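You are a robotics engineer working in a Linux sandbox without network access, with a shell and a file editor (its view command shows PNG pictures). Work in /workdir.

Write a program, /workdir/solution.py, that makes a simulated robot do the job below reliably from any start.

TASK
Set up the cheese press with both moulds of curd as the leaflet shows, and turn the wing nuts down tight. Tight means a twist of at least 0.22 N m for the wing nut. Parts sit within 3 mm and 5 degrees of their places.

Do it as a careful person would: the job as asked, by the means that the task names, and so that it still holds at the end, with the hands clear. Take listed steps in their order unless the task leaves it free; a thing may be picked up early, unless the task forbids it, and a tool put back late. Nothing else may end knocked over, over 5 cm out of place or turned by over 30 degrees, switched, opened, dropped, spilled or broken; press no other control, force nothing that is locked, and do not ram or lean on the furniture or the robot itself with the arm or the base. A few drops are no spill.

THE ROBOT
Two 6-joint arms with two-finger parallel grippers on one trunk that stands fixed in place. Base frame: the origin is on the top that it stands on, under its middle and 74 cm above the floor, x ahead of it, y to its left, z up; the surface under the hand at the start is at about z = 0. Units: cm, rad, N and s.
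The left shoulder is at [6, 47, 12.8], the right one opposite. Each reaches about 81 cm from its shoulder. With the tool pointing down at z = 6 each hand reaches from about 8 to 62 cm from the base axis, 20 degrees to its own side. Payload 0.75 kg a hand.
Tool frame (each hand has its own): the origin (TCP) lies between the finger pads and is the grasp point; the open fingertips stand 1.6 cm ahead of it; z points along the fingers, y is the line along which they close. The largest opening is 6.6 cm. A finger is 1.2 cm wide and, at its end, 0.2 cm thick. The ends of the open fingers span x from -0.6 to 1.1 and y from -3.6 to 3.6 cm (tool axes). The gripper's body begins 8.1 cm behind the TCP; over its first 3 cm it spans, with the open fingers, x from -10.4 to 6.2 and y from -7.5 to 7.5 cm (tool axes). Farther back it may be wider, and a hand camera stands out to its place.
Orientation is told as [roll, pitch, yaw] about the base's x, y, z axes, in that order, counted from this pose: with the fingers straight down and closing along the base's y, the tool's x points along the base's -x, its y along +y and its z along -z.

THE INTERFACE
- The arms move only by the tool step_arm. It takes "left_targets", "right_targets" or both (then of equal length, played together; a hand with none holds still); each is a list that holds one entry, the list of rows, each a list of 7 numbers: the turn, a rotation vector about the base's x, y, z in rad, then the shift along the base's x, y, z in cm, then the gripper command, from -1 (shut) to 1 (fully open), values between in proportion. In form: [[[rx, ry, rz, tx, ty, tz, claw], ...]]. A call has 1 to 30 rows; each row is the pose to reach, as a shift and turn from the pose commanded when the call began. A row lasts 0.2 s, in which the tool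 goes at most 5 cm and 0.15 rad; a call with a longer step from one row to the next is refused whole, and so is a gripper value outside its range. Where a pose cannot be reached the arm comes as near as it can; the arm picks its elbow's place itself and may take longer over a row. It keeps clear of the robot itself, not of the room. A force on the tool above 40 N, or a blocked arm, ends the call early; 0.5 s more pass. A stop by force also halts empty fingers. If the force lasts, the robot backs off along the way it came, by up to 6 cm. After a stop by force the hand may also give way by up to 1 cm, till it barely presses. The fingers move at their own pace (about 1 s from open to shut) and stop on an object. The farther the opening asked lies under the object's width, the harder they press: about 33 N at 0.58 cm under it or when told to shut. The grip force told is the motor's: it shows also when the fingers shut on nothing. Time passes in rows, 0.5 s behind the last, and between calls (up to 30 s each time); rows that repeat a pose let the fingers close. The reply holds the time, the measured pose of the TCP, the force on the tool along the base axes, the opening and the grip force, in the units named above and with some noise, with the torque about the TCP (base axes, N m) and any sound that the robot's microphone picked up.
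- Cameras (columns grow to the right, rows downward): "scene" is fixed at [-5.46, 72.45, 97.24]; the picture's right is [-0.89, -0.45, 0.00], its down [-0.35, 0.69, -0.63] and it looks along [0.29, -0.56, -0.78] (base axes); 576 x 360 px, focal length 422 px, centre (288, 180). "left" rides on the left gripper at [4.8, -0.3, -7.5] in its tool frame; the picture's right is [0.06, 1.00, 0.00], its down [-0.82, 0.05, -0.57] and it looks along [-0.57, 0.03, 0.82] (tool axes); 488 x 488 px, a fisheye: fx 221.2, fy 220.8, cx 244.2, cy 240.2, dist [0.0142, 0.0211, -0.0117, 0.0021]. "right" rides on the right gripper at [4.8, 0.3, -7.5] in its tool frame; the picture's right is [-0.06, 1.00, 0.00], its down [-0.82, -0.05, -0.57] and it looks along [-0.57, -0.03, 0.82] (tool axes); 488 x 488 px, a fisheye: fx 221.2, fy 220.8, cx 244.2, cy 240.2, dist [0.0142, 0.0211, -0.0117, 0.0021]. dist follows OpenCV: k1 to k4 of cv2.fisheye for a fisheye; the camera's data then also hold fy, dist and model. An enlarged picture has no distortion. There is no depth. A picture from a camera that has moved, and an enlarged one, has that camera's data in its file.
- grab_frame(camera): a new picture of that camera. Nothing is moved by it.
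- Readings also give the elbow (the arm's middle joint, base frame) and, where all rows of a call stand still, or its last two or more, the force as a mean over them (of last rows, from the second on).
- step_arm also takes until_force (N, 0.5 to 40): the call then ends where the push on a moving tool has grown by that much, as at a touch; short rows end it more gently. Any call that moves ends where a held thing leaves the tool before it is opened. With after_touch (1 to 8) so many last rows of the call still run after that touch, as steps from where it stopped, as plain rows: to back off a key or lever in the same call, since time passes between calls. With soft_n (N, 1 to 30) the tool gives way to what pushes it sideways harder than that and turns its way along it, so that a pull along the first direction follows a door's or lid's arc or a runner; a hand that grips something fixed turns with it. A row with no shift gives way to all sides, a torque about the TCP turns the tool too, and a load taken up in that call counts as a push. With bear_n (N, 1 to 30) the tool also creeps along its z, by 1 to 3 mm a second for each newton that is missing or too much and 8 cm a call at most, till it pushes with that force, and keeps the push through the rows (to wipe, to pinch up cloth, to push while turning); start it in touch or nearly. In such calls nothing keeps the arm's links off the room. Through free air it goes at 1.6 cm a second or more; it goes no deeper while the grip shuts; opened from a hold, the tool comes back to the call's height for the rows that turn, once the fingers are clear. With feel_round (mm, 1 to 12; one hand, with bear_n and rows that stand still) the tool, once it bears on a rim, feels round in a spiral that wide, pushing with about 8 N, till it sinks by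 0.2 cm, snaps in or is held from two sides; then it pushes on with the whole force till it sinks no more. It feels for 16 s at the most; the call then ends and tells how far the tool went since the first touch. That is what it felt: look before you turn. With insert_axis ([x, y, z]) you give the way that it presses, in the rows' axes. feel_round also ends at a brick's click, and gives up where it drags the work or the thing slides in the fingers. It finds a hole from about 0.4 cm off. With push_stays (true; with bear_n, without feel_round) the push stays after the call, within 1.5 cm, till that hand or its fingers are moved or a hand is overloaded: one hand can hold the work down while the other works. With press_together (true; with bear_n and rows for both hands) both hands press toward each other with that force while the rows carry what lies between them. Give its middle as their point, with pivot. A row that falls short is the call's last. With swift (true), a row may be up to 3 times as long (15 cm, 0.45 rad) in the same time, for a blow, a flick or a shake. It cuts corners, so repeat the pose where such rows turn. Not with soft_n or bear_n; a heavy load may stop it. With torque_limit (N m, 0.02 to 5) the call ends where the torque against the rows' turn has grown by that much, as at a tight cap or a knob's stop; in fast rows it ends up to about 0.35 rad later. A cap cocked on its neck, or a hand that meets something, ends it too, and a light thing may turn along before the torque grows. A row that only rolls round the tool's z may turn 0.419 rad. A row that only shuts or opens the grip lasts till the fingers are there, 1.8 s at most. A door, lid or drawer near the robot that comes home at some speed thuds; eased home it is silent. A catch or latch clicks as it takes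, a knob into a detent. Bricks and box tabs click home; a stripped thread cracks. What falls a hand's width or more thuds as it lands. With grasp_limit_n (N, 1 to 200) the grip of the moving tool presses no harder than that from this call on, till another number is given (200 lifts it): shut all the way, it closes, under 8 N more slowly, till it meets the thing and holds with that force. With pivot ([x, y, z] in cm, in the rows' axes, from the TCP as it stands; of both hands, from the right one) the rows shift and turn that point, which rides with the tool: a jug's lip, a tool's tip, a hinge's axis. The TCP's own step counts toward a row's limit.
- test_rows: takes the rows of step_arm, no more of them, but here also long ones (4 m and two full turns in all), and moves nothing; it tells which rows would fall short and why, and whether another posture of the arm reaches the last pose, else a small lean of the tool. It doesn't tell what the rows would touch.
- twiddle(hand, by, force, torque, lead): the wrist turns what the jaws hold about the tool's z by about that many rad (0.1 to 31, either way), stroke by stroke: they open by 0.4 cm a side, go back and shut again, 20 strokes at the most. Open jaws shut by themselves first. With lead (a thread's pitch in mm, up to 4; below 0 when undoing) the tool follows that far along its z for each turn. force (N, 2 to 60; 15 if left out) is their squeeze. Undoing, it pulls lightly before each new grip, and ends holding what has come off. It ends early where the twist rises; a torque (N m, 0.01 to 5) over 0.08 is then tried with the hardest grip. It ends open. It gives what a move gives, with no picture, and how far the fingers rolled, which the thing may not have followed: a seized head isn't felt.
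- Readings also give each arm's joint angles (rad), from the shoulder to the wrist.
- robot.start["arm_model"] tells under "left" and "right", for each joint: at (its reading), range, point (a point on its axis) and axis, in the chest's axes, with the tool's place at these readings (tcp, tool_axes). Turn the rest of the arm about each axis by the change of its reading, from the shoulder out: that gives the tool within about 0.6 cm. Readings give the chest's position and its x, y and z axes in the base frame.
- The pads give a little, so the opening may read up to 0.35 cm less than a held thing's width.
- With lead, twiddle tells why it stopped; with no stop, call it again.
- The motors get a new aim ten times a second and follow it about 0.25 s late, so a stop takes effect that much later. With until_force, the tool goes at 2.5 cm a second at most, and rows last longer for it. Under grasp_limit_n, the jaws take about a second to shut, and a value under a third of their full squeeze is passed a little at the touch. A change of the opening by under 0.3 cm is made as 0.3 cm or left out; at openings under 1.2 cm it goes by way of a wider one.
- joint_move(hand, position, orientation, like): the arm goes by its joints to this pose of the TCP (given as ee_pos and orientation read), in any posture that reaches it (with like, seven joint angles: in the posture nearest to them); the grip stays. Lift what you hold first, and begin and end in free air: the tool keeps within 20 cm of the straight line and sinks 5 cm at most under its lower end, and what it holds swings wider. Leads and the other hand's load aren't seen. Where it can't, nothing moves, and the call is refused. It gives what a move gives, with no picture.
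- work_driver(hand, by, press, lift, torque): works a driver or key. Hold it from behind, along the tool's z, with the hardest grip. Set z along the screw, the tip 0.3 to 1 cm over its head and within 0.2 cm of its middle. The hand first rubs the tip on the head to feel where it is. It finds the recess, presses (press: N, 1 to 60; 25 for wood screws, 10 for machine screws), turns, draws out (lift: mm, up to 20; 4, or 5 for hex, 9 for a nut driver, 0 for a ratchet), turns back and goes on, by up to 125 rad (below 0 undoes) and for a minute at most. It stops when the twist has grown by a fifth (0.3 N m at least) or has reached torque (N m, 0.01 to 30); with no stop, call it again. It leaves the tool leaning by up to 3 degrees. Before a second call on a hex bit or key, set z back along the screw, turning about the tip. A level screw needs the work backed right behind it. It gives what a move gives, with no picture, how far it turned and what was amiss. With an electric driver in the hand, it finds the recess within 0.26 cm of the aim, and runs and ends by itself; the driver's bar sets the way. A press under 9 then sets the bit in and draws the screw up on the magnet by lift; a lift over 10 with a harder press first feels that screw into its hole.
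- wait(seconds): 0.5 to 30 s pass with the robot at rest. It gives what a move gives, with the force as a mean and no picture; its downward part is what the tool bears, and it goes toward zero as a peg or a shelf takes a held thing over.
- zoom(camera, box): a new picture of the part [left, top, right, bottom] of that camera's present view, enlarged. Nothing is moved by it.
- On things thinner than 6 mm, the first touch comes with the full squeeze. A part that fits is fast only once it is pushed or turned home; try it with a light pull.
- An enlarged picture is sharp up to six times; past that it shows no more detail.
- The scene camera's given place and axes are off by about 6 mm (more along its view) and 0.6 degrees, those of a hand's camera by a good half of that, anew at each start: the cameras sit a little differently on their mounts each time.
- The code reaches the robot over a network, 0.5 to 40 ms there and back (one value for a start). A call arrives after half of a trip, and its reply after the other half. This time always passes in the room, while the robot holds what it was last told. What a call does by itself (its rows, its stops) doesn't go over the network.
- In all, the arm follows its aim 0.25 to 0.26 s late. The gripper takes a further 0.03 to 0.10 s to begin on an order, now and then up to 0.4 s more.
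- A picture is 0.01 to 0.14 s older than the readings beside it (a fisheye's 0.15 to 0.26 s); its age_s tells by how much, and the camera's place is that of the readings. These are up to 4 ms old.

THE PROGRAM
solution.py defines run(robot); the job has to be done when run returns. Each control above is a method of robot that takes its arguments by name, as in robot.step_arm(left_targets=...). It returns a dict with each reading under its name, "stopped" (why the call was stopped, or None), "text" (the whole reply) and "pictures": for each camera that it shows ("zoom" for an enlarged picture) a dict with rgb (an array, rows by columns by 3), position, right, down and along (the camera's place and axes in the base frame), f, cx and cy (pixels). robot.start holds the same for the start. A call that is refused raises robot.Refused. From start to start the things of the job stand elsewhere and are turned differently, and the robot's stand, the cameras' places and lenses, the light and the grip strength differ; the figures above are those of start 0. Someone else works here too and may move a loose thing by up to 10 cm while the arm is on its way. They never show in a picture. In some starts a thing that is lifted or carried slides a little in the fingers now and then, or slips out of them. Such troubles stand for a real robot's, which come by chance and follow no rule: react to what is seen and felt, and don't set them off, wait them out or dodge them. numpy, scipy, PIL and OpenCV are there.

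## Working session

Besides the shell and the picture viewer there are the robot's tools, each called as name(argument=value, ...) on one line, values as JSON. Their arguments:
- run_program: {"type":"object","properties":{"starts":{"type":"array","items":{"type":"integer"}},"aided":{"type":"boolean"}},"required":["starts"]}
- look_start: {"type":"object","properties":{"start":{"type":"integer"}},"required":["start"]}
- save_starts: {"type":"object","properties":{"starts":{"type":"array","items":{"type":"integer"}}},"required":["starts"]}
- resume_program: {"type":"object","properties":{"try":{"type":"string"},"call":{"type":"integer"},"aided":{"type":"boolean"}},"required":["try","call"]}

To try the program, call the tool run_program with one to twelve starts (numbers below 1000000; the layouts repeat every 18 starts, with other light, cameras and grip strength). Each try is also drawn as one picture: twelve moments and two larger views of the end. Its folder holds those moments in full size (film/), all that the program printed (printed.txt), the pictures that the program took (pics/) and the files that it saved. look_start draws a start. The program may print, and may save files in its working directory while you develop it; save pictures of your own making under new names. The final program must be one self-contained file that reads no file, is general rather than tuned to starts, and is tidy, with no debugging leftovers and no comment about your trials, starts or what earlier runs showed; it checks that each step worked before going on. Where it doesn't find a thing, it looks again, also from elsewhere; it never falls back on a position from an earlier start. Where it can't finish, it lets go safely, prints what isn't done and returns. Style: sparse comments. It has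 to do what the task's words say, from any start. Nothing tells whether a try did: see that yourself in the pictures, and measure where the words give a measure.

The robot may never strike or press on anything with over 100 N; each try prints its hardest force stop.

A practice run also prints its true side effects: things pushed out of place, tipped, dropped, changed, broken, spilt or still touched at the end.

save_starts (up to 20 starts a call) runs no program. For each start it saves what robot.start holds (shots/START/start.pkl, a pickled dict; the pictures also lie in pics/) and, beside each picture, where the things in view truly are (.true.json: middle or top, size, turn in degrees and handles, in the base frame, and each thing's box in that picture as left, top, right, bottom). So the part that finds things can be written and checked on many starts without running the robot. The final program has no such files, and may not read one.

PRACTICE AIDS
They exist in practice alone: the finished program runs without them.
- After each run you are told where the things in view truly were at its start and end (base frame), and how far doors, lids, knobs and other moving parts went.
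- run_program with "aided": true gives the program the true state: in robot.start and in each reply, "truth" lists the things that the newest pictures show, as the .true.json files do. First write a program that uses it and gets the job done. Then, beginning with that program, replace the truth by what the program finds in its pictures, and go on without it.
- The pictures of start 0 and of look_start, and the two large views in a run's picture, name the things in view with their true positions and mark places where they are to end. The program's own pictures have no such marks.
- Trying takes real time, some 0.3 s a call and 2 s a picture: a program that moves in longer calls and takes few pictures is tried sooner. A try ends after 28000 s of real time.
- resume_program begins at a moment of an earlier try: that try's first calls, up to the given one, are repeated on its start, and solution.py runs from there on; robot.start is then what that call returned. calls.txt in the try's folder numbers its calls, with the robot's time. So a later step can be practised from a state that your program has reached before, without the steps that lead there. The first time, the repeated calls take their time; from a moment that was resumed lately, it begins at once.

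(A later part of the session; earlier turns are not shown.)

```bash
cd /workdir && cat src/e_find.py src/f_plan.py src/g_bench.py
```

```text
# ---------------------------------------------------------------- finding things

# Ranges of log(red / green) and log(blue / green), taken against the table's grey.
TINTS = {"blue": ((-1.5, -0.12), (0.1, 1.2)), "red": ((0.55, 3), (-0.7, 0.4)), "wood": ((0.1, 0.6), (-1.1, -0.2)),
         "brass": ((-0.15, 0.65), (-3, -0.3)), "curd": ((-0.15, 0.25), (-0.8, -0.07)), "grey": ((-0.2, 0.2), (-0.3, 0.25))}


def tinted(rgb, grey, colour):
    c = np.log((rgb + 8) / (grey + 8))
    (r0, r1), (b0, b1) = TINTS[colour]
    red, blue = c[..., 0] - c[..., 1], c[..., 2] - c[..., 1]
    return (red > r0) & (red < r1) & (blue > b0) & (blue < b1)


def disc(radius):
    return cv2.getStructuringElement(cv2.MORPH_ELLIPSE, (2 * radius + 1,) * 2)


class Chart:
    """The table from above, as one picture shows it."""
    CELL = 0.25

    def __init__(self, picture, z, known=()):
        eye = picture.pose[:3, 3]
        low = np.maximum(eye[:2] - 1.4 * eye[2], (-6, -66))
        high = np.minimum(eye[:2] + 1.4 * eye[2], (62, 66))
        xs, ys = (np.arange(a, b, self.CELL) for a, b in zip(low, high))
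        P = grid(xs, ys, [z]).reshape(len(xs), len(ys), 3)
        self.low, self.z = low, z
        self.rgb = picture.sample(picture.rgb, picture.project(P))
        few = P[1::3, 1::3]
        seen = picture.clear(few.reshape(-1, 3), known, 0.25).reshape(few.shape[:2]) & (norm(few - eye, axis=2) < 1.7 * eye[2])
        self.seen = cv2.erode(cv2.resize(seen.astype(np.uint8), P.shape[1::-1], interpolation=cv2.INTER_NEAREST), disc(2)) > 0
        self.grey = np.median(self.rgb[self.seen], 0) if self.seen.any() else np.full(3, 128.0)

    def patches(self, mask, close=2):
        """Middle, area, length, breadth and direction of each patch of the mask."""
        mask = cv2.morphologyEx((mask & self.seen).astype(np.uint8), cv2.MORPH_CLOSE, disc(close))
        found = []
        for contour in cv2.findContours(mask, cv2.RETR_EXTERNAL, cv2.CHAIN_APPROX_NONE)[0]:
            corners = cv2.boxPoints(cv2.minAreaRect(contour))[:, ::-1] * self.CELL + self.low
            short, long = sorted((corners[1] - corners[0], corners[2] - corners[1]), key=norm)
            found.append((corners.mean(0), cv2.contourArea(contour) * self.CELL ** 2, norm(long), norm(short),
                          np.arctan2(long[1], long[0])))
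        return sorted(found, key=lambda patch: -patch[1])


def search(picture, shape, pose, reach, step, swing=0.0, others=()):
    """The pose near the given one, on the same level, whose outline agrees best with the picture."""
    shifts = np.arange(-reach, reach + step / 2, step)
    yaws = np.linspace(-swing, swing, 2 * int(np.ceil(swing * shape.radius / step / 2)) + 1)
    nudges = grid([0], [0], yaws, shifts, shifts, [0])
    blur = 0.7 * step * picture.scale(apply(pose, shape.middle))
    scores = np.concatenate([picture.match(shape, pose, part, blur, others)
                             for part in np.array_split(nudges, len(nudges) // 4000 + 1)])
    return nudged(pose, nudges[scores.argmax()]), scores.max()


def home_in(picture, shape, pose, spread, blurs=(6, 4, 3, 2), others=()):
    """Like search, but for all six freedoms: narrows a cloud of poses down to those that agree best."""
    random, mean = np.random.default_rng(0), np.zeros(6)
    for blur in blurs:
        nudges = random.multivariate_normal(mean, spread, 1500)
        best = nudges[np.argsort(-picture.match(shape, pose, nudges, blur, others))[:25]]
        mean, spread = best.mean(0), np.cov(best.T) + 0.1 * spread
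    return nudged(pose, mean)


def camera_spread(picture, pose, angle, length):
    """How a thing seems to move when the camera's pose is that uncertain."""
    G = jacobian(lambda d: gap(picture.pose @ inv(nudged(picture.pose, d)) @ pose, pose), 6)[1]
    return G @ spread_of(angle, length) @ G.T


def find_press(picture):
    chart = Chart(picture, BASE_TOP)
    for middle, area, *_, yaw in chart.patches(tinted(chart.rgb, chart.grey, "wood"))[:2]:
        for quarter in (0, 1) if area > 120 else ():
            pose = search(picture, PRESS, flat(*middle, 0, wrap(yaw + quarter * np.pi / 2, np.pi)), 4, 0.7, 0.25)[0]
            pose = home_in(picture, PRESS, pose, spread_of((4, 4, 1.5), (0.5, 0.5, 1)))
            pose, cov, share, n = fit(picture, PRESS, pose, camera_spread(picture, pose, 3, 1.5), WIDE)
            if share > 0.7 and n > 120:
                return pose, cov
    return None


def level_spread(shape, length):
    """How far a thing that stands on a known level may seem to be off."""
    return spread_of((1, 1, 10 if shape.period or shape is CARD else 0.01), (length, length, 0.25))


def find_card(picture):
    eye, tries = picture.pose[:3, 3], []
    for x, y in grid(np.arange(42, 75, 10), np.arange(-30, 31, 10) + eye[1]):
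        if len(picture.outline(CARD, flat(x, y, 0, -np.pi / 2))) > 70:
            tries.append(search(picture, CARD, flat(x, y, 0, -np.pi / 2), 5, 1, 0.4))
    for pose, _ in sorted(tries, key=lambda t: -t[1])[:3]:
        pose, _, share, n = fit(picture, CARD, pose, level_spread(CARD, 2), WIDE[3:])
        if share > 0.7 and n > 80:
            return pose
    return None


def seeds(chart, shape):
    """Places and turns at which such a thing might stand."""
    if shape is NUT:
        light = np.log(chart.rgb.mean(2) + 20)
        rough = np.abs(light - cv2.medianBlur((light * 40).astype(np.uint8), 25) / 40) > 0.13
        coloured = cv2.dilate((~tinted(chart.rgb, chart.grey, "grey")).astype(np.uint8), disc(3)) > 0
        mask = rough & ~coloured
    else:
        mask = tinted(chart.rgb, chart.grey, shape.colour)
    low, high = {PAN: (40, 320), BAR: (25, 190), MOULD: (3, 90), FOLLOWER: (8, 70)}.get(shape, (0.7, 22))
    return [flat(*middle, 0, yaw) for middle, area, length, _, yaw in chart.patches(mask, 1)
            if low < area < high and length < 4 * shape.radius + 3][:8]


def coloured_like(picture, shape, pose, grey, others):
    P = apply(pose, shape.skin)
    P = P[picture.clear(P, others)]
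    if shape is not MOULD:
        P = P[picture.clear(P, [(pose, shape.solids)])]
    return len(P) > 2 and tinted(picture.sample(picture.rgb, picture.project(P)[None])[0], grey, shape.colour).mean() > 0.22


def on_bare_table(picture, shape, pose, grey, others):
    P = apply(pose, circle(shape.radius + 0.6, 0, 24)[:, :3])
    P = P[picture.clear(P, [*others, (pose, shape.solids)], 0.3)]
    rgb = picture.sample(picture.rgb, picture.project(P)[None])[0] if len(P) else np.zeros((1, 3))
    return np.mean(tinted(rgb, grey, "grey") & (rgb.sum(1) > 0.45 * grey.sum())) > 0.72


def in_view(picture, shape, pose, others):
    return len(picture.outline(shape, pose, others)) / max(1, len(shape.outline(apply(inv(pose), picture.pose[:3, 3]))))


def merit(picture, shape, pose, share, others):
    """How strongly the picture bears out a fitted pose, from 0 to 1."""
    agrees = picture.match(shape, pose, np.zeros((1, 6)), (picture.focal[0] / 221) ** 0.5, others)[0]
    return (share + agrees) / 2


def spot(picture, shape, guess, reach, others=()):
    """Find a standing part near a guess; gives its pose and the merit of that."""
    step = max(0.035 * shape.radius, 0.1 * reach, 1.2 / picture.scale(guess[:3, 3]))
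    swing = 0 if not shape.period else np.pi / 2 if shape is NUT else 0.2
    pose, _ = search(picture, shape, guess, reach, step, swing, others)
    reaches = np.clip(np.array(NEAR) / 4 * step * picture.scale(pose[:3, 3]), 1.5, None)
    pose, _, share, _ = fit(picture, shape, pose, level_spread(shape, 2 * step), reaches, others)
    return pose, merit(picture, shape, pose, share, others)


# ---------------------------------------------------------------- planning

# Height of the fingertips on the part, its width there, the spare opening, the squeeze, and where it is taken.
Grip = collections.namedtuple("Grip", "tip width spare force spots", defaults=[((0, 0, 0),)])
GRIPS = {PAN: Grip(1.0, 0.28, 1.8, 30, ((0, 4.84, 0), (0, 4.84, np.pi))), MOULD: Grip(3.1, 5.8, 0.8, 20),
         FOLLOWER: Grip(2.5, 2.8, 1.8, 30), BAR: Grip(0.45, 3.6, 2.0, 40), SPRING: Grip(1.2, 2.15, 1.8, 20),
         COLLAR: Grip(0.2, 2.55, 1.8, 30), NUT: Grip(0.8, 4.32, 1.4, 30, ((0, 0, np.pi / 2),))}
RELEASE, LOOK = 0.9, 3.5
Plan = collections.namedtuple("Plan", "cost arm hold take give")


def holds(shape, lean):
    """The part's pose in the tool's frame, for each way to take it."""
    grip = GRIPS[shape]
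    pad = frame((0 if shape is NUT else 0.25, 0, FINGERTIP - 0.5))
    height = grip.tip + 0.5 * (np.cos(lean) + abs(np.sin(lean)))
    return [pad @ inv(hand_pose((x, y, height), yaw, lean)) for x, y, yaw in grip.spots]


class Space:
    """The things that a hand has to keep clear of."""

    def __init__(self, things):
        self.clouds = [apply(pose, shape.shell) for pose, shape in things]
        self.points = np.vstack(self.clouds)
        self.owner = np.repeat(np.arange(len(things)), [len(c) for c in self.clouds])

    def room(self, tool, width, load=None):
        """The distance of each thing from the hand and what it holds."""
        near = norm(self.points - apply(tool, (0, 0, -5)), axis=1) < 22
        P, room = apply(inv(tool), self.points[near]), np.full(len(self.clouds), 9.0)
        distances = [s.outside(P) - 0.5 for s in HAND] + [s.outside(P) for s in fingers(round(min(width, 6.6), 1))]
        if load is not None:
            distances += [s.outside(apply(inv(load[1]), P)) for s in load[0].solids]
        np.minimum.at(room, self.owner[near], np.min(distances, 0))
        return room


def raised(arm, q, height):
    """Joint angles from q up to a height, drawing in where the arm is too short."""
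    path, T = [q], arm.tool(q)
    while T[2, 3] < height - 0.01:
        T = shifted(T, UP * min(2, height - T[2, 3]))
        inward = (arm.chain.shoulder - T[:3, 3]) * (1, 1, 0)
        for _ in range(6):
            q = arm.solve(T, path[-1], 0.02)
            if q is not None:
                break
            T = shifted(T, inward / norm(inward) * np.sign(norm(inward) - 30))
        else:
            return None
        path.append(q)


def route(arm, goal, space):
    """Legs of joint angles that rise, swing over and sink to the goal, as low as is safe."""
    load = arm.load and (arm.load.shape, arm.hold)
    ends = [arm.pose, arm.tool(goal)]
    allowed = [0.7 * space.room(T, arm.width, load) - 0.1 for T in ends]
    lowest = min(T[2, 3] for T in ends)

    def safe(q):
        T = arm.tool(q)
        needed = np.minimum(2.2, np.min([a + 0.4 * norm(T[:2, 3] - E[:2, 3]) for a, E in zip(allowed, ends)], 0))
        return T[2, 3] > min(lowest, 9) - 0.5 and np.all(space.room(T, arm.width, load) > needed)

    def swing(*stops):
        return [np.linspace(a, b, int(np.abs(b - a) @ (30, 30, 20, 12, 12, 7)) + 2)[1:] for a, b in zip(stops, stops[1:])]

    for detour, height in itertools.product((False, True), np.r_[0, np.arange(lowest + 3, 36, 3)]):
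        up, down = raised(arm, arm.q, height), raised(arm, goal, height)
        if up is None or down is None or not all(map(safe, [*up[1:], *down])):
            continue
        ways = [swing(up[-1], down[-1])]
        home = arm.solve(hand_pose((22, arm.sign * 28, max(height, lowest)), 0))
        if detour and home is not None:
            ways = [swing(up[-1], np.r_[home[:5], up[-1, 5]], np.r_[home[:5], down[-1, 5]], down[-1]),
                    swing(up[-1], home, down[-1])]
        for legs in ways:
            if all(safe(q) for leg in legs for q in leg):
                return [leg for leg in (up[1:], *legs, down[-2::-1]) if len(leg)]
    raise Trouble("there is no free way for the hand")


def stance(arm, space, pose, period, hold, width, rise, shunned):
    """The cost and tool pose of the best way to stand over a part's place."""
    best = (np.inf, None)
    for yaw in np.arange(0, 6.2, period or np.pi / 12):
        T = pose @ flat(0, 0, 0, yaw) @ inv(hold)
        top = arm.solve(shifted(T, UP * rise), margin=0.09)
        q = None if top is None else arm.solve(T, top, 0.09)
        if q is None:
            continue
        cost = 0.05 * q[5] ** 2 + q[3] ** 2 + 0.15 / (min(q[2], top[2]) - 0.2) ** 2
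        cost += sum(4 for other, S in shunned if other is arm and norm(gap(T, S) * (4, 4, 4, 1, 1, 1)) < 2.5)
        if cost < best[0]:
            room = np.min([space.room(shifted(T, UP * z), width) for z in np.linspace(0, rise, 4)], 0)
            cost += np.sum((0.8 / (room + 0.1)) ** 2) if room.min() > 0.12 else np.inf
            best = min(best, (cost, T), key=lambda option: option[0])
    return best


def plan(arms, space, shape, source, target, rise, period, shunned, leans=(0, 10, -10, 20, -20, 30, 40)):
    """The best way for one arm to take a part from source to target; its cost is infinite if there is none."""
    grip, best = GRIPS[shape], Plan(np.inf, None, None, None, None)
    for lean, arm in itertools.product(leans, arms):
        for hold in holds(shape, rad(lean)) if (lean / 14) ** 2 < best.cost else ():
            taking, take = stance(arm, space, source, shape.period, hold, grip.width + grip.spare,
                                  shape.height - grip.tip + LOOK - 1, shunned)
            if taking + (lean / 14) ** 2 < best.cost:
                giving, give = stance(arm, space, target, period, hold, grip.width + RELEASE, rise, shunned)
                best = min(best, Plan(taking + giving + (lean / 14) ** 2, arm, hold, take, give), key=lambda p: p.cost)
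    return best


# ---------------------------------------------------------------- the bench

class Part:
    def __init__(self, shape):
        self.shape, self.pose, self.found, self.seated = shape, None, False, False


class Bench:
    """Knows what stands where, and moves the hands about among it."""
    VIEWS = ((15, 24), (32, 24), (28, 44), (42, 16), (10, 6), (36, 0), (10, 32), (44, 38), (22, 56), (22, 34))
    GLOVE = Shape("hand", [circle(1, 0, 4)], HAND + fingers(6.6))

    def __init__(self, robot):
        self.rig = Rig(robot)
        self.arms, self.active, self.card, self.grey = self.rig.arms, [], None, {}
        self.parts = [Part(s) for s in (PAN, BAR, FOLLOWER, FOLLOWER, MOULD, MOULD, SPRING, SPRING, COLLAR, COLLAR, NUT, NUT)]
        self.stand = Shape("stand", [circle(1, 0, 4)], [drum(6, 0, 12, (-1, 0)), drum(4, 12, 45, (-3, 0))] + [
            drum(r, 0, z, arm.chain.shoulder[:2]) for arm in self.arms for r, z in ((10, 1.5), (6.5, 18))])

    def things(self, *without):
        known = [(np.eye(4), self.stand), (self.rig.press if self.rig.guess.any() else None, PRESS), (self.card, CARD)]
        known += [(part.pose, part.shape) for part in self.parts if part not in without]
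        return [(pose, shape) for pose, shape in known if pose is not None and shape not in without]

    def others(self, *without):
        """What may hide a thing from the camera."""
        doubtful = [part for part in self.parts if not part.found]
        held = [(arm.pose @ arm.hold, arm.load.shape) for arm in self.arms if arm.load not in (None, *without)]
        return [(pose, shape.solids) for pose, shape in self.things(*without, *doubtful) + held]

    def travel(self, arm, goal, *without):
        for other in self.arms:
            if other is not arm and other in self.active:
                self.park(other)
        if arm not in self.active:
            arm.wake()
        self.active = [arm]
        self.go(arm, goal, *without)

    def go(self, arm, goal, *without):
        q = arm.solve(goal, margin=0.03)
        if q is None:
            raise Trouble("a pose is out of reach")
        space = Space(self.things(*without) + [(other.pose, self.GLOVE) for other in self.arms if other is not arm])
        for leg in route(arm, q, space):
            if not arm.follow(leg):
                raise Trouble(f"the {arm.side} hand was stopped on its way")
        if norm(gap(goal, arm.pose) * (10, 10, 10, 1, 1, 1)) > 2.5:
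            raise Trouble(f"the {arm.side} hand did not get there")

    def park(self, arm):
        self.go(arm, hand_pose(arm.chain.shoulder * (1, 1, 0) + (16, 3 * arm.sign, 28), 0))
        self.active = [other for other in self.active if other is not arm]

    def view(self, arm, point, height, yaw=0.0, lean=0.0):
        """A picture from above a point, or from as near to that as the arm gets."""
        spot_ = np.r_[point[:2], height] + (4 - height * np.tan(lean)) * np.array([np.cos(yaw), np.sin(yaw), 0])
        inward = (arm.chain.shoulder - spot_) * (1, 1, 0)
        space = Space(self.things())
        for pull in range(0, 30, 2):
            T = hand_pose(spot_ + pull * inward / norm(inward), yaw, lean)
            if arm.solve(T, margin=0.12) is not None and space.room(T, arm.width).min() > 2.5:
                self.travel(arm, T)
                return arm.look()
        return None

    def calibrate(self, arm):
        """Learn the arm's errors, and the press's place, from several sides."""
        rig, sign = self.rig, arm.sign
        self.view(arm, (20, sign * 4), 28)
        picture = arm.look(apply(arm.pose, UP / 2), 10)
        picture.blockers = []
        pose, cov, share, _ = fit(picture, finger_outline(arm.width), picture.tool,
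                                  camera_spread(picture, picture.tool, 0.6, 0.5), (24, 18) + WIDE)
        say("fingers", share, gap(pose, picture.tool)[3:])  #D
        if share > 0.5:
            rig.note(picture, None, pose, cov)
        for x, y, yaw in ((20, 4, 0), (28, 4, 0), (24, 12, 1.4), (12, 4, 0), (36, 8, 0.5), (22, -8, 1.2), (24, 22, 0)):
            picture = self.view(arm, (x, sign * y), 28, -sign * yaw)
            sighting = picture and find_press(picture)
            if sighting:
                break
        else:
            raise Trouble("the press was not found")
        pose, cov = sighting
        if not rig.guess.any():
            rig.assume(pose)
        rig.note(picture, PRESS, pose @ flat(0, 0, 0, np.pi * (pose[:3, 0] @ rig.press[:3, 0] < 0)), cov)
        sightings = 0
        for y, z, yaw, lean in ((10, 24, 1.2, 0), (4, 22, 2.4, 0), (2, 22, 0.1, 0), (4, 21, 0.7, -0.3), (16, 21, 1.5, 0),
                                (-6, 22, 1.3, 0.45), (6, 25, 1.9, 0), (0, 25, 0.5, 0.2), (8, 24, 0, 0)):
            picture = self.view(arm, rig.press[:2, 3] + (0, sign * y), z, -sign * yaw, lean)
            if picture is None:
                continue
            spread = camera_spread(picture, rig.press, 1.5, 1)
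            pose, cov, share, n = fit(picture, PRESS, rig.press, spread, WIDE)
            if share < 0.78:
                pose = home_in(picture, PRESS, rig.press, spread + spread_of(2.5, 0.5))
                pose, cov, share, n = fit(picture, PRESS, pose, spread, WIDE)
            say("sight", share, n, gap(pose, rig.press)[3:])  #D
            if share > 0.72 and n > 100:
                rig.note(picture, PRESS, pose, cov)
                sightings += 1
            if sightings == 6:
                return
        if sightings < 3:
            raise Trouble(f"the {arm.side} hand's camera could not be matched to the press")

    def find_leaflet(self):
        for arm, y in itertools.product(self.arms, (26, 44, 8)):
            self.travel(arm, hand_pose((20, arm.sign * y, 28), 0, 0.85))
            self.card = find_card(arm.look())
            if self.card is not None:
                return

    def confirm(self, picture, part, guess, reach, shown=0.3):
        """Find a part near a guess; small parts have to show in an enlarged picture too."""
        shape, others, grey = part.shape, self.others(part), self.grey[picture.arm]
        needed = {NUT: 0.58, PAN: 0.62, BAR: 0.78}.get(shape, 0.7)
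        pose, worth = spot(picture, shape, guess, reach, others)
        crowded = norm(Space(self.things(part, *filter(self.missing, self.parts))).points - pose[:3, 3], axis=1).min() < 1.2
        if (worth < needed - 0.18 or crowded or in_view(picture, shape, pose, others) < shown
                or not coloured_like(picture, shape, pose, grey, others)
                or shape is NUT and not on_bare_table(picture, shape, pose, grey, others)):
            return False
        rough = worth  #D
        if shape.radius < 4:
            picture = picture.arm.look(apply(pose, shape.middle), 2 * shape.radius + 3)
            pose, worth = spot(picture, shape, pose, 0.4, others)
        say("confirm", shape.name, pose[:3, 3], np.degrees(yaw_of(pose)), rough, worth)  #D
        if shown < 0.5: snap("confirm", picture, (shape, pose, others))  #D
        if worth > needed:
            part.pose, part.found = pose, True
        return worth > needed

    def review(self, picture):
        """Look in a fresh picture for the parts that are missing."""
        for shape in dict.fromkeys(part.shape for part in self.parts if self.missing(part)):
            chart = Chart(picture, shape.height / 2, self.others())
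            self.grey[picture.arm] = chart.grey
            for guess in seeds(chart, shape):
                wanted = [part for part in self.parts if part.shape is shape and self.missing(part)]
                taken = any(part.found and part.pose is not None and part.shape is shape
                            and norm(part.pose[:2, 3] - guess[:2, 3]) < shape.radius + 1 for part in self.parts)
                if wanted and not taken and picture.scale(guess[:3, 3]) > 4.4:
                    part = min(wanted, key=lambda p: 99 if p.pose is None else norm(p.pose[:2, 3] - guess[:2, 3]))
                    self.confirm(picture, part, guess, min(5, 1 + 0.8 * shape.radius), 0.7)

    def missing(self, part):
        return not part.found and all(arm.load is not part for arm in self.arms)

    def seek(self, parts, near=None):
        """Look from place after place till these parts are found."""
        views = [(arm, np.array([x, arm.sign * y])) for some in (self.VIEWS[:3], self.VIEWS[3:])
                 for arm in self.arms for x, y in some]
        if near is not None:
            views.sort(key=lambda view: norm(view[1] - near[:2]) + 5 * (view[0] not in self.active))
        for yaw, (arm, point) in itertools.product((0, 1.3), views):
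            if all(part.found for part in parts):
                return
            picture = self.view(arm, point, 27 - 5 * yaw, -arm.sign * yaw)
            if picture is not None:
                self.review(picture)
        lost = [part.shape.name for part in parts if not part.found]
        if lost:
            raise Trouble("not found: " + ", ".join(lost))
```

```bash
cd /workdir && cat src/h_job.py dev/c5.py dev/debug.py dev/main.py dev/off.py dev/ed.py dev/blob.py
```

```text
# ---------------------------------------------------------------- the job

# A part's place: on what (None for the table), where on that, and how high above it the part begins to engage.
Seat = collections.namedtuple("Seat", "base place entry neck", defaults=[0])


def nearest_turn(pose, period, like):
    """The pose turned about its axis, as far as its symmetry lets it, to be like another."""
    angle = yaw_of(inv(pose) @ like)
    return pose @ flat(0, 0, 0, angle - (wrap(angle, period) if period else 0))


class Job(Bench):
    def __init__(self, robot):
        super().__init__(robot)
        self.shunned = []

    def place_of(self, seat):
        return (np.eye(4) if seat.base is None else self.rig.press if seat.base is PRESS else seat.base.pose) @ seat.place

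    def choose(self, part, seat):
        """A plan for the part and the seat that it leads to, which may be a place where the other hand takes over."""
        shape, target = part.shape, self.place_of(seat)
        space, period = Space(self.things(part)), None if shape is NUT else shape.period
        leans = {"leans": (0,)} if shape is NUT else {}
        direct = plan(self.arms, space, shape, part.pose, target, seat.entry + LOOK, period, self.shunned, **leans)
        best, cost = (direct, seat), direct.cost
        if direct.cost < np.inf and tilt_of(direct.hold) > rad(175):
            return best
        points = space.points[space.points[:, 2] < 12, :2]
        free = [(min(6, norm(points - p, axis=1).min() - shape.radius), p) for p in grid(range(8, 46, 3), range(-12, 13, 4))]
        free.sort(key=lambda f: 0.25 * max(norm(f[1] - arm.chain.shoulder[:2]) for arm in self.arms) - f[0])
        for point in [p for room, p in free if room > 2][:4]:
            for first, second in itertools.permutations(self.arms):
                for yaw in (0, 0.8, 1.6, 2.4) if shape.period else (0,):
                    stop = flat(*point, 0, yaw)
                    on = plan([second], space, shape, stop, target, seat.entry + LOOK, period, self.shunned, (0,))
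                    if on.cost + 2.5 < cost:
                        to = plan([first], space, shape, part.pose, stop, LOOK, shape.period, self.shunned)
                        if to.cost + on.cost + 2.5 < cost:
                            best, cost = (to, Seat(None, stop, 0)), to.cost + on.cost + 2.5
        if cost == np.inf:
            raise Trouble(f"no hand can bring the {shape.name} to its place")
        return best

    def approach(self, part, seat):
        """Bring an open hand over the part, wherever that is by now."""
        shape, grip = part.shape, GRIPS[part.shape]
        for _ in range(5):
            self.seek([part], None if part.pose is None else part.pose[:3, 3])
            chosen, stop = self.choose(part, seat)
            arm, known = chosen.arm, part.pose
            say("plan", shape.name, arm.side, chosen.cost, "lean", 180 - np.degrees(tilt_of(chosen.hold)), "relay" * (stop is not seat), chosen.take[:3, 3], chosen.give[:3, 3])  #D
            if abs(arm.width - grip.width - grip.spare) > 0.25:
                arm.grip(grip.width + grip.spare)
            try:
                self.travel(arm, shifted(chosen.take, UP * (shape.height - grip.tip + LOOK - 1)))
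            except Trouble:
                self.shunned.append((arm, chosen.take))
                raise
            picture = arm.look()
            self.grey.setdefault(arm, Chart(picture, 0, self.others()).grey)
            if not self.confirm(picture, part, known, 1.2):
                part.found = False
                self.review(picture)
            elif norm(gap(part.pose, known)[3:5]) < 1.3:
                seen = flat(*part.pose[:2, 3], np.clip(part.pose[2, 3], -0.15, 0.15), yaw_of(part.pose))
                take = nearest_turn(seen, shape.period, chosen.take @ chosen.hold) @ inv(chosen.hold)
                return chosen._replace(take=take), stop
        raise Trouble(f"the {shape.name} was not where it had been seen")

    def feel_load(self, arm):
        """See how the part lies in the fingers now."""
        part, shape = arm.load, arm.load.shape
        if arm.width < GRIPS[shape].width - 0.6 or arm.width < 0.02:
            raise Trouble(f"the {shape.name} slipped out of the fingers")
        guess = arm.pose @ arm.hold
        picture = arm.look(apply(guess, shape.middle), 2 * shape.radius + 2) if shape.radius < 4 else arm.look()
        axes = np.kron(np.eye(2), picture.tool[:3, :3])
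        spin = 2 if shape.period else 0.01
        pivot = jacobian(lambda d: gap(nudged(picture.tool, axes @ d) @ arm.hold, guess), 6)[1]
        spread = pivot @ spread_of((1, 3, spin), (0.25, 0.08, 0.25)) @ pivot.T
        pose, _, share, n = fit(picture, shape, guess, spread, WIDE)
        worth = merit(picture, shape, pose, share, ())
        if worth < 0.7:
            start = home_in(picture, shape, guess, 6 * spread, np.array((6, 4, 3, 2)) * picture.focal[0] / 221)
            other, _, share, n = fit(picture, shape, start, 3 * spread, WIDE)
            pose, worth = max((pose, worth), (other, merit(picture, shape, other, share, ())), key=lambda f: f[1])
        say("hold", shape.name, arm.width, worth, n, np.degrees(gap(inv(picture.tool) @ pose, arm.hold)[:3]), gap(inv(picture.tool) @ pose, arm.hold)[3:])  #D
        snap("hold", picture, (shape, pose))  #D
        if worth < 0.45:
            raise Trouble(f"the {shape.name} does not lie well in the fingers")
        arm.hold = inv(picture.tool) @ pose

    def lose(self, arm):
        part, part.pose, part.found, arm.load = arm.load, arm.pose @ arm.hold, False, None
        part.pose = flat(*part.pose[:2, 3], 0, yaw_of(part.pose))

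    def take(self, part, chosen):
        arm, grip = chosen.arm, GRIPS[part.shape]
        depth = part.shape.height - grip.tip
        arm.move(shifted(chosen.take, UP * (depth + 1.5)), speed=1.5)
        for z in np.linspace(depth + 0.6, 1.2, int(depth / 1.2) + 1):
            arm.move(shifted(chosen.take, UP * z), speed=0.6)
        arm.poise(chosen.take, 0.45)
        arm.settle(chosen.take, 0.08, tries=3)
        for _ in range(3):
            if arm.height_over(chosen.take) > 0.08:
                arm.sink(arm.height_over(chosen.take))
        say("take", gap(chosen.take, arm.pose)[3:])  #D
        if norm(gap(chosen.take, arm.pose)[3:]) > 0.45:
            part.found = False
            raise Trouble(f"the fingers did not get round the {part.shape.name}")
        hold = inv(arm.pose) @ chosen.take @ chosen.hold
        hold[1, 3] = chosen.hold[1, 3]
        arm.grip(0, grip.force)
        arm.load, arm.hold, part.pose = part, hold, None
        arm.move(shifted(arm.pose, UP * 2), speed=1.5)
        self.feel_load(arm)

    def sight_seat(self, arm, seat):
        """The seat's pose as this hand's camera sees it from here."""
        if seat.base is None:
            return seat.place
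        shape, pose = (PRESS, self.rig.press) if seat.base is PRESS else (seat.base.shape, seat.base.pose)
        others, picture = self.others(seat.base), arm.look()
        spread = camera_spread(picture, pose, 0.5, 0.25) + (0 if shape is PRESS else spread_of((0.5, 0.5, 0.5), 0.1))
        pose, cov, share, n = fit(picture, shape, pose, spread, WIDE[3:], others)
        say("seat", shape.name, share, n, (pose @ seat.place - self.place_of(seat))[:3, 3])  #D
        snap("seat", picture, (shape, pose, others))  #D
        if share < 0.45:
            raise Trouble(f"the {shape.name} was not seen clearly")
        if arm.load.shape.radius < 4:
            picture = arm.look(apply(pose @ seat.place, UP * seat.entry), 2 * arm.load.shape.radius + 3)
            closer, _, share, n = fit(picture, shape, pose, 2 * cov + spread_of(0.1, 0.04), WIDE[3:], others)
            say(" close", share, n, (closer @ seat.place - pose @ seat.place)[:3, 3])  #D
            snap("close", picture, (shape, closer, others))  #D
            pose = closer if share > 0.5 else pose
        return pose @ seat.place

    def descend(self, arm, goal, neck, near):
        """Go down till the part rests; above the neck it is steered, below that it is left to be guided."""
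        behind = 0.0
        while -0.3 < (height := arm.height_over(goal)) and behind < (0.8 if height > near else 0.3):
            drop = np.clip(height / 2, 0.25, 0.55)
            T = shifted(goal, UP * (height - drop)) if 0 < neck < height else shifted(arm.pose, -UP * drop)
            going = arm.move(T, speed=0.3)
            behind = max(0.0, behind + drop + arm.height_over(goal) - height)
            say("  down", behind, apply(arm.pose, arm.hold[:3, 3]) - apply(goal, arm.hold[:3, 3]), arm.force, arm.stopped or "")  #D
            if not going:
                break
        return arm.height_over(goal) < near

    def lower(self, arm, goal, seat):
        """Bring the part down into its seat, feeling for it if need be; True if it got there."""
        shape, foot, entry = arm.load.shape, arm.hold[:3, 3], shifted(goal, UP * seat.entry)
        arm.move(shifted(entry, UP * 1.8), speed=1.5)
        arm.poise(entry, 0.75)
        if seat.base is not None:
            arm.settle(entry, 0.05, foot, 0.05 / shape.radius if shape.period and shape is not NUT else 0.03)
        arm.strain = np.zeros(6)
        arm.sink(arm.height_over(entry) + min(0.25, seat.entry))
        say("entry", seat.entry, np.degrees(gap(arm.pose, goal)[:3]), apply(arm.pose, foot) - apply(goal, foot), arm.force)  #D
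        near = min(0.6, seat.entry / 2) or 0.6
        for _ in range(2):
            if self.descend(arm, goal, seat.neck, near) or seat.base is None:
                return True
            arm.relax()
            arm.aim([np.zeros(6)] * 2, bear_n=8, feel_round=4, insert_axis=[0, 0, -1])
            say("felt", arm.stopped, apply(arm.pose, foot) - apply(goal, foot), arm.force)  #D
        return arm.height_over(goal) < near

    def vantage(self, arm, hover):
        """A pose near hover from which a large load hides little of the press."""
        lens, space, shape = self.rig.lenses[arm.side], Space(self.things()), arm.load.shape

        def seen(T):
            q = arm.solve(T)
            if q is None or space.room(T, arm.width, (shape, arm.hold)).min() < 1.5:
                return -1
            lens.pose = arm.camera(q)
            return len(lens.outline(PRESS, self.rig.press, [(T @ arm.hold, shape.solids), *self.others(PRESS)]))

        aside = [shifted(hover, self.rig.press[:3, 1] * y + UP * z) for z in (0, 3) for y in (5, -5)]
        return max([hover] + aside, key=seen)

    def give(self, chosen, seat):
        arm, part = chosen.arm, chosen.arm.load
        shape, period = part.shape, None if part.shape is NUT else part.shape.period
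        place = chosen.give @ chosen.hold
        for attempt in range(4):
            hover = shifted(place @ inv(arm.hold), UP * (seat.entry + LOOK))
            lookout = self.vantage(arm, hover) if shape.radius > 4 and seat.base is PRESS else hover
            self.travel(arm, lookout)
            self.feel_load(arm)
            place = nearest_turn(self.sight_seat(arm, seat), period, arm.pose @ arm.hold)
            if lookout is not hover:
                arm.move(shifted(place @ inv(arm.hold), UP * (seat.entry + LOOK)), speed=2)
            if self.lower(arm, place @ inv(arm.hold), seat):
                break
            arm.relax()
            arm.move(shifted(place @ inv(arm.hold), UP * (seat.entry + 1)), speed=1.5)
        else:
            raise Trouble(f"the {shape.name} did not go into its place")
        if shape is NUT and seat.base is not None:
            return
        arm.relax()
        self.let_go(arm, seat.entry)

    def let_go(self, arm, entry):
        part, shape = arm.load, arm.load.shape
        part.pose, arm.load = arm.pose @ arm.hold, None
        arm.grip(GRIPS[shape].width + RELEASE)
        arm.move(shifted(arm.pose, UP * max(entry + 1, shape.height - GRIPS[shape].tip + 2)), speed=1.5)
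        picture = arm.look(apply(part.pose, shape.middle), 2 * shape.radius + 2) if shape.radius < 4 else arm.look()
        others = self.others(part)
        pose, _, share, n = fit(picture, shape, part.pose, spread_of((1.5, 1.5, 1.5 if shape.period else 0.01), 0.2), WIDE[3:], others)
        say("placed", shape.name, share, n, np.degrees(gap(pose, part.pose)[:3]), gap(pose, part.pose)[3:], pose[:3, 3])  #D
        snap("placed", picture, (shape, pose, others))  #D
        part.pose = pose

    def install(self, shape, seat):
        part = min((p for p in self.parts if p.shape is shape and not p.seated), key=lambda p: norm(p.pose[:2, 3] - self.place_of(seat)[:2, 3]))
        for attempt in range(5):
            try:
                chosen, stop = self.approach(part, seat)
                self.take(part, chosen)
                self.give(chosen, stop)
            except Trouble as trouble:
                say("trouble", trouble)  #D
                for arm in self.arms:
                    if arm.load is not None and arm.width < max(0.02, GRIPS[shape].width - 0.6):
                        self.lose(arm)
                    elif arm.load is not None:
                        raise
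                continue
            if stop is seat:
                part.seated = True
                keep(self)  #D
                return part
        raise Trouble(f"the {shape.name} could not be put in its place")

    def work(self):
        for arm in self.arms:
            arm.wake()
            self.park(arm)
        for arm in self.arms[::-1]:
            self.calibrate(arm)
        self.find_leaflet()
        self.seek(self.parts)
        pan = self.install(PAN, Seat(PRESS, flat(0, 0, 1.8), BASE_TOP - 1.8))
        rings = sorted(RINGS, key=lambda at: apply(pan.pose, (*at, 0))[1])
        moulds = [self.install(MOULD, Seat(pan, flat(*at, 0.4), 0.4)) for at in rings]
        for mould in moulds:
            self.install(FOLLOWER, Seat(mould, flat(0, 0, 3), 2.2))
        self.install(BAR, Seat(PRESS, flat(0, 0, 9.2), ROD_TIP - 9.2, SHOULDER - 9.2))
        for shape, z in ((SPRING, 11.2), (COLLAR, 14.3)):
            for at in RODS:
                self.install(shape, Seat(PRESS, flat(*at, z), ROD_TIP - z, SHOULDER - z))


def tr(job, name="wing nut"):
    return [(t["centre"], t["yaw"], t["tilt"]) for t in job.rig.reply.get("truth", []) if t["name"] == name and t["centre"][2] > 5]


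def run(robot):
    job = restore(robot, _BLOB)
    try:
        job.arms[0].wake()
        at = min(RODS, key=lambda at: apply(job.rig.press, (*at, 0))[1])
        seat = Seat(PRESS, flat(*at, 15.3), ROD_TIP - 15.3)
        part = job.parts[-1]
        chosen, stop = job.approach(part, seat)
        job.take(part, chosen)
        arm = chosen.arm
        place = chosen.give @ chosen.hold
        job.travel(arm, shifted(place @ inv(arm.hold), UP * (seat.entry + LOOK)))
        job.feel_load(arm)
        place = nearest_turn(job.sight_seat(arm, seat), None, arm.pose @ arm.hold)
        goal = place @ inv(arm.hold)
        say("hold", arm.hold, "q", arm.q)
        foot, entry = arm.hold[:3, 3], shifted(goal, UP * seat.entry)
        arm.move(shifted(entry, UP * 1.8), speed=1.5)
        arm.poise(entry, 0.75)
        arm.settle(entry, 0.04, foot, 0.03)
        arm.strain = np.zeros(6)
        for _ in range(5):
            z = arm.height_over(goal); arm.sink(0.35)
            say("sink", apply(arm.pose, foot) - apply(goal, foot), arm.force, arm.strain * 1e3, tr(job))
            if arm.strain[1] > 0.011: break
        W = np.eye(6)[5]
        def roll(a, step=0.14, **o):
            n = int(abs(a) / step) + 1
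            for k in range(0, n, 29):
                m = min(29, n - k)
                if not arm.aim([W * a * min(i + 1, m) / n for i in range(m + 1)], **o): return False
            return True
        def rep(tag): say(tag, "q6 %.3f" % arm.q[5], "lag %.3f" % (arm.aimed - arm.q)[5], apply(arm.pose, foot) - apply(goal, foot), "tilt %.1f" % (180 - np.degrees(tilt_of(arm.pose))), arm.width, arm.force, arm.torque, arm.stopped or "", tr(job), [l for l in job.rig.reply.get("text", "").split("\n") if l.startswith("heard")])
        roll(2.8 - arm.q[5], torque_limit=0.15); rep("first")
        arm.relax(); rep("relax")
        arm.strain = np.zeros(6)
        arm.sink(-0.5); rep("pull")
        arm.sink(-0.4); rep("pull")
        arm.aim([-arm.strain - arm.slack] * 2); rep("neutral")
        for k in range(14):
            arm.grip(6.6)
            roll(-np.pi); rep("back")
            arm.grip(0, 20)
            if k >= 8: keep(job)
            if not roll(np.pi, torque_limit=0.12): break
            rep("turn")
        rep("stop")
        keep(job)
        arm.grip(6.6); roll(-np.pi * (arm.q[5] > 1)); arm.grip(0, 200); rep("regrip")
        for k in range(40):
            arm.aim([W * 0.03, W * 0.03, W * 0.03]); rep("creep")
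        snap("tw", arm.look(apply(arm.pose, foot), 6))
    except Trouble as t:
        say("TROUBLE", t)
    finally:
        _finish()


# ================================================================ development aids (not in the final program)
import pickle as _pickle, time as _time
np.set_printoptions(precision=2, suppress=True, linewidth=220)
_LOG, _NOTES = [], []


class _Recorder:
    def __init__(self, robot):
        self._robot, self.start, self.Refused, self.n = robot, robot.start, robot.Refused, 0
        _LOG.append((0, "start", {}, _strip(robot.start)))

    def __getattr__(self, name):
        def call(**k):
            r = getattr(self._robot, name)(**k)
            self.n += 1
            _LOG.append((self.n, name, k, _strip(r)))
            return r
        return call


def _strip(r):
    r = dict(r)
    r["pictures"] = {c: {k: v for k, v in p.items() if k != "rgb"} for c, p in r.get("pictures", {}).items()}
    return r


def say(*a):
    _NOTES.append(f"[{len(_LOG) - 1}] " + " ".join(f"{v:.2f}" if isinstance(v, float) else str(v) for v in a))


def draw(p, items, scale=1):
    im = cv2.resize(np.clip(p.rgb, 0, 255).astype(np.uint8)[:, :, ::-1].copy(), None, fx=scale, fy=scale, interpolation=cv2.INTER_CUBIC)
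    for (shape, pose, *o), col in zip(items, itertools.cycle([(0, 255, 0), (255, 0, 255), (0, 255, 255), (255, 255, 0)])):
        E = p.outline(shape, pose, *o)
        if len(E):
            for u in p.project(apply(pose, E[:, :3])):
                cv2.circle(im, tuple((u * scale * 4 - 2).astype(int)), 4, col, -1, shift=2)
    return im


def _finish():
    _pickle.dump(_LOG, open("log.pkl", "wb"))
    open("notes.txt", "w").write("\n".join(_NOTES) + "\n")


_SNAPS = [0]


def snap(tag, p, *items):
    _SNAPS[0] += 1
    cv2.imwrite(f"s{len(_LOG) - 1:04d}_{tag}.jpg", draw(p, items))


_STATES = {}


def keep(job):
    rig, s = job.rig, _LOG[0][3]
    _STATES[len(_LOG) - 1] = _pickle.loads(_pickle.dumps(dict(
        start={k: v for k, v in s.items() if k not in ("truth", "taken", "text")}, state=rig.state, guess=rig.guess, cov=rig.cov, card=job.card,
        reply={k: v for k, v in rig.reply.items() if k.startswith(("left_", "right_"))},
        grey={a.side: g for a, g in job.grey.items()}, active=[a.side for a in job.active],
        aimed=[a.aimed for a in job.arms], arms=[(a.slack, a.claw, a.hold, None if a.load is None else job.parts.index(a.load)) for a in job.arms],
        parts=[(p.pose, p.found, p.seated) for p in job.parts])))
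    _pickle.dump(_STATES, open("states.pkl", "wb"))


def restore(robot, blob):
    import base64
    d = _pickle.loads(base64.b64decode(blob))
    rec = _Recorder(robot)
    start = dict(d["start"])
    start["pictures"] = {c: dict(p, rgb=np.zeros((488, 488, 3), np.uint8)) for c, p in start["pictures"].items()}
    rec.start = start
    _LOG[0] = (0, "start", {}, _strip(start))
    job = Job(rec)
    rig = job.rig
    rig.state, rig.guess, rig.cov, job.card, rig.reply = d["state"], d["guess"], d["cov"], d["card"], d["reply"]
    for a, (slack, claw, hold, load) in zip(job.arms, d["arms"]):
        a.errors, a.slack, a.claw, a.hold = rig.state[rig.share(a)[:-3]], slack, claw, hold
        a.load = None if load is None else job.parts[load]
        a.read()
        a.aimed = d['aimed'][job.arms.index(a)] if 'aimed' in d else a.q
        if a.side in d["grey"]: job.grey[a] = d["grey"][a.side]
    job.active = [a for a in job.arms if a.side in d["active"]]
    for p, v in zip(job.parts, d["parts"]):
        p.pose, p.found, p.seated = v
    return job


def run(robot):
    job = Job(_Recorder(robot))
    try:
        job.work()
    except Trouble as t:
        print("TROUBLE", t)
        say("TROUBLE", t)
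    finally:
        _finish()
import sys,pickle,glob,os; sys.path[:0]=['/workdir','/workdir/dev']
exec(''.join(open(f).read() for f in sorted(glob.glob('/workdir/src/*.py')))+open('/workdir/dev/debug.py').read())
from mont import mont
from scipy.optimize import least_squares
def loadlog(run):
    L=pickle.load(open(f'/workdir/runs/{run}/log.pkl','rb'))
    files=sorted((f for f in glob.glob(f'/workdir/runs/{run}/pics/*.png') if not os.path.basename(f).startswith('000_')),key=lambda f:int(os.path.basename(f).split('_')[0]))
    shots=[e for e in L[1:] if e[3]['pictures']]
    for e,f in zip(shots[::-1],files[::-1]): FILES[run,e[0]]=f
    return L
FILES={}
def withrgb(run,entry):
    n,name,k,r=entry;r=dict(r);r['pictures']={c:dict(p,rgb=cv2.imread(FILES[run,n] if n else f'/workdir/runs/{run}/pics/000_{c}.png')[:,:,::-1].copy()) for c,p in r['pictures'].items()};return r
def rigof(run,state):
    L=loadlog(run)
    class R: start=withrgb(run,L[0])
    rig=Rig(R);rig.state=state
    for a in rig.arms: a.errors=state[rig.share(a)[:-3]]
    return rig,L
def picof(run,rig,L,n):
    e=L[n];side=e[2]['camera'];arm=rig.arms[side=='right'];p=Picture(list(withrgb(run,e)['pictures'].values())[0])
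    last=[x for x in L[:n] if 'left_ee_pos' in x[3]][-1][3]
    p.arm=arm;p.width=last[side+'_grip_width'];p.q=arm.chain.refine(p.told@inv(arm.eye),np.array(last[side+'_joint angles'])[Chain.JOINTS]);p.n=n
    return arm.locate(p)
def survey(run):
    state,views=pickle.load(open(f'/workdir/runs/{run}/views.pkl','rb'))
    rig,L=rigof(run,state)
    return rig,[(tag,picof(run,rig,L,n)) for tag,n in views]
import json
def truth(start):
    f=glob.glob(f'/workdir/shots/{start%18}/**/*scene*.true.json',recursive=True)[0]
    return json.load(open(f))
class End(Exception): pass
class Replay:
    Refused=type('Refused',(Exception,),{})
    def __init__(self,run,stop=10**9):
        self.run,self.L,self.n,self.stop=run,loadlog(run),0,stop; self.start=withrgb(run,self.L[0]); _LOG[:]=[self.L[0]]
    def __getattr__(self,name):
        def call(**k):
            self.n+=1
            if self.n>=len(self.L) or self.n>self.stop or self.L[self.n][1]!=name: raise End(f'{self.n} {name}')
            _LOG.append(self.L[self.n])
            return withrgb(self.run,self.L[self.n])
        return call
def replay(run,stop=10**9):
    os.makedirs('/workdir/tmp/r',exist_ok=True); os.chdir('/workdir/tmp/r')
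    job=Job(Replay(run,stop))
    try: job.work()
    except (End,Trouble) as e: print('ended',repr(e)); job.tb=e.__traceback__
    os.chdir('/workdir')
    return job
def pic(job,n):
    r=job.rig.robot; return picof(r.run,job.rig,r.L,n)
def sub(f,a,b,n=1):
    s=open(f).read(); assert a in s,(f,a); open(f,'w').write(s.replace(a,b) if n==0 else s.replace(a,b,n))
def jobat(run,n):
    import base64
    S=pickle.load(open(f'/workdir/runs/{run}/states.pkl','rb'))
    class R: start={'pictures':{}}; Refused=Exception
    _LOG[:]=[]
    job=restore(R,base64.b64encode(pickle.dumps(S[n]))); job.L=loadlog(run); job.run=run
    job.pic=lambda k: picof(run,job.rig,job.L,k)
    return job
def sub(f,a,b,n=1):
    f='/workdir/src/'+f
    s=open(f).read(); assert a in s,(f,a); open(f,'w').write(s.replace(a,b) if n==0 else s.replace(a,b,n))
def between(f,a,b,new):
    f='/workdir/src/'+f
    s=open(f).read(); i=s.index(a); j=s.index(b,i+1) if b else len(s); open(f,'w').write(s[:i]+new+s[j:])
import sys,pickle,base64
S=pickle.load(open(f'/workdir/runs/{sys.argv[1]}/states.pkl','rb'))
if len(sys.argv)<3: print(list(S))
else: open('/workdir/dev/state.py','w').write('\n_BLOB = '+repr(base64.b64encode(pickle.dumps(S[int(sys.argv[2])])))+'\n')
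```

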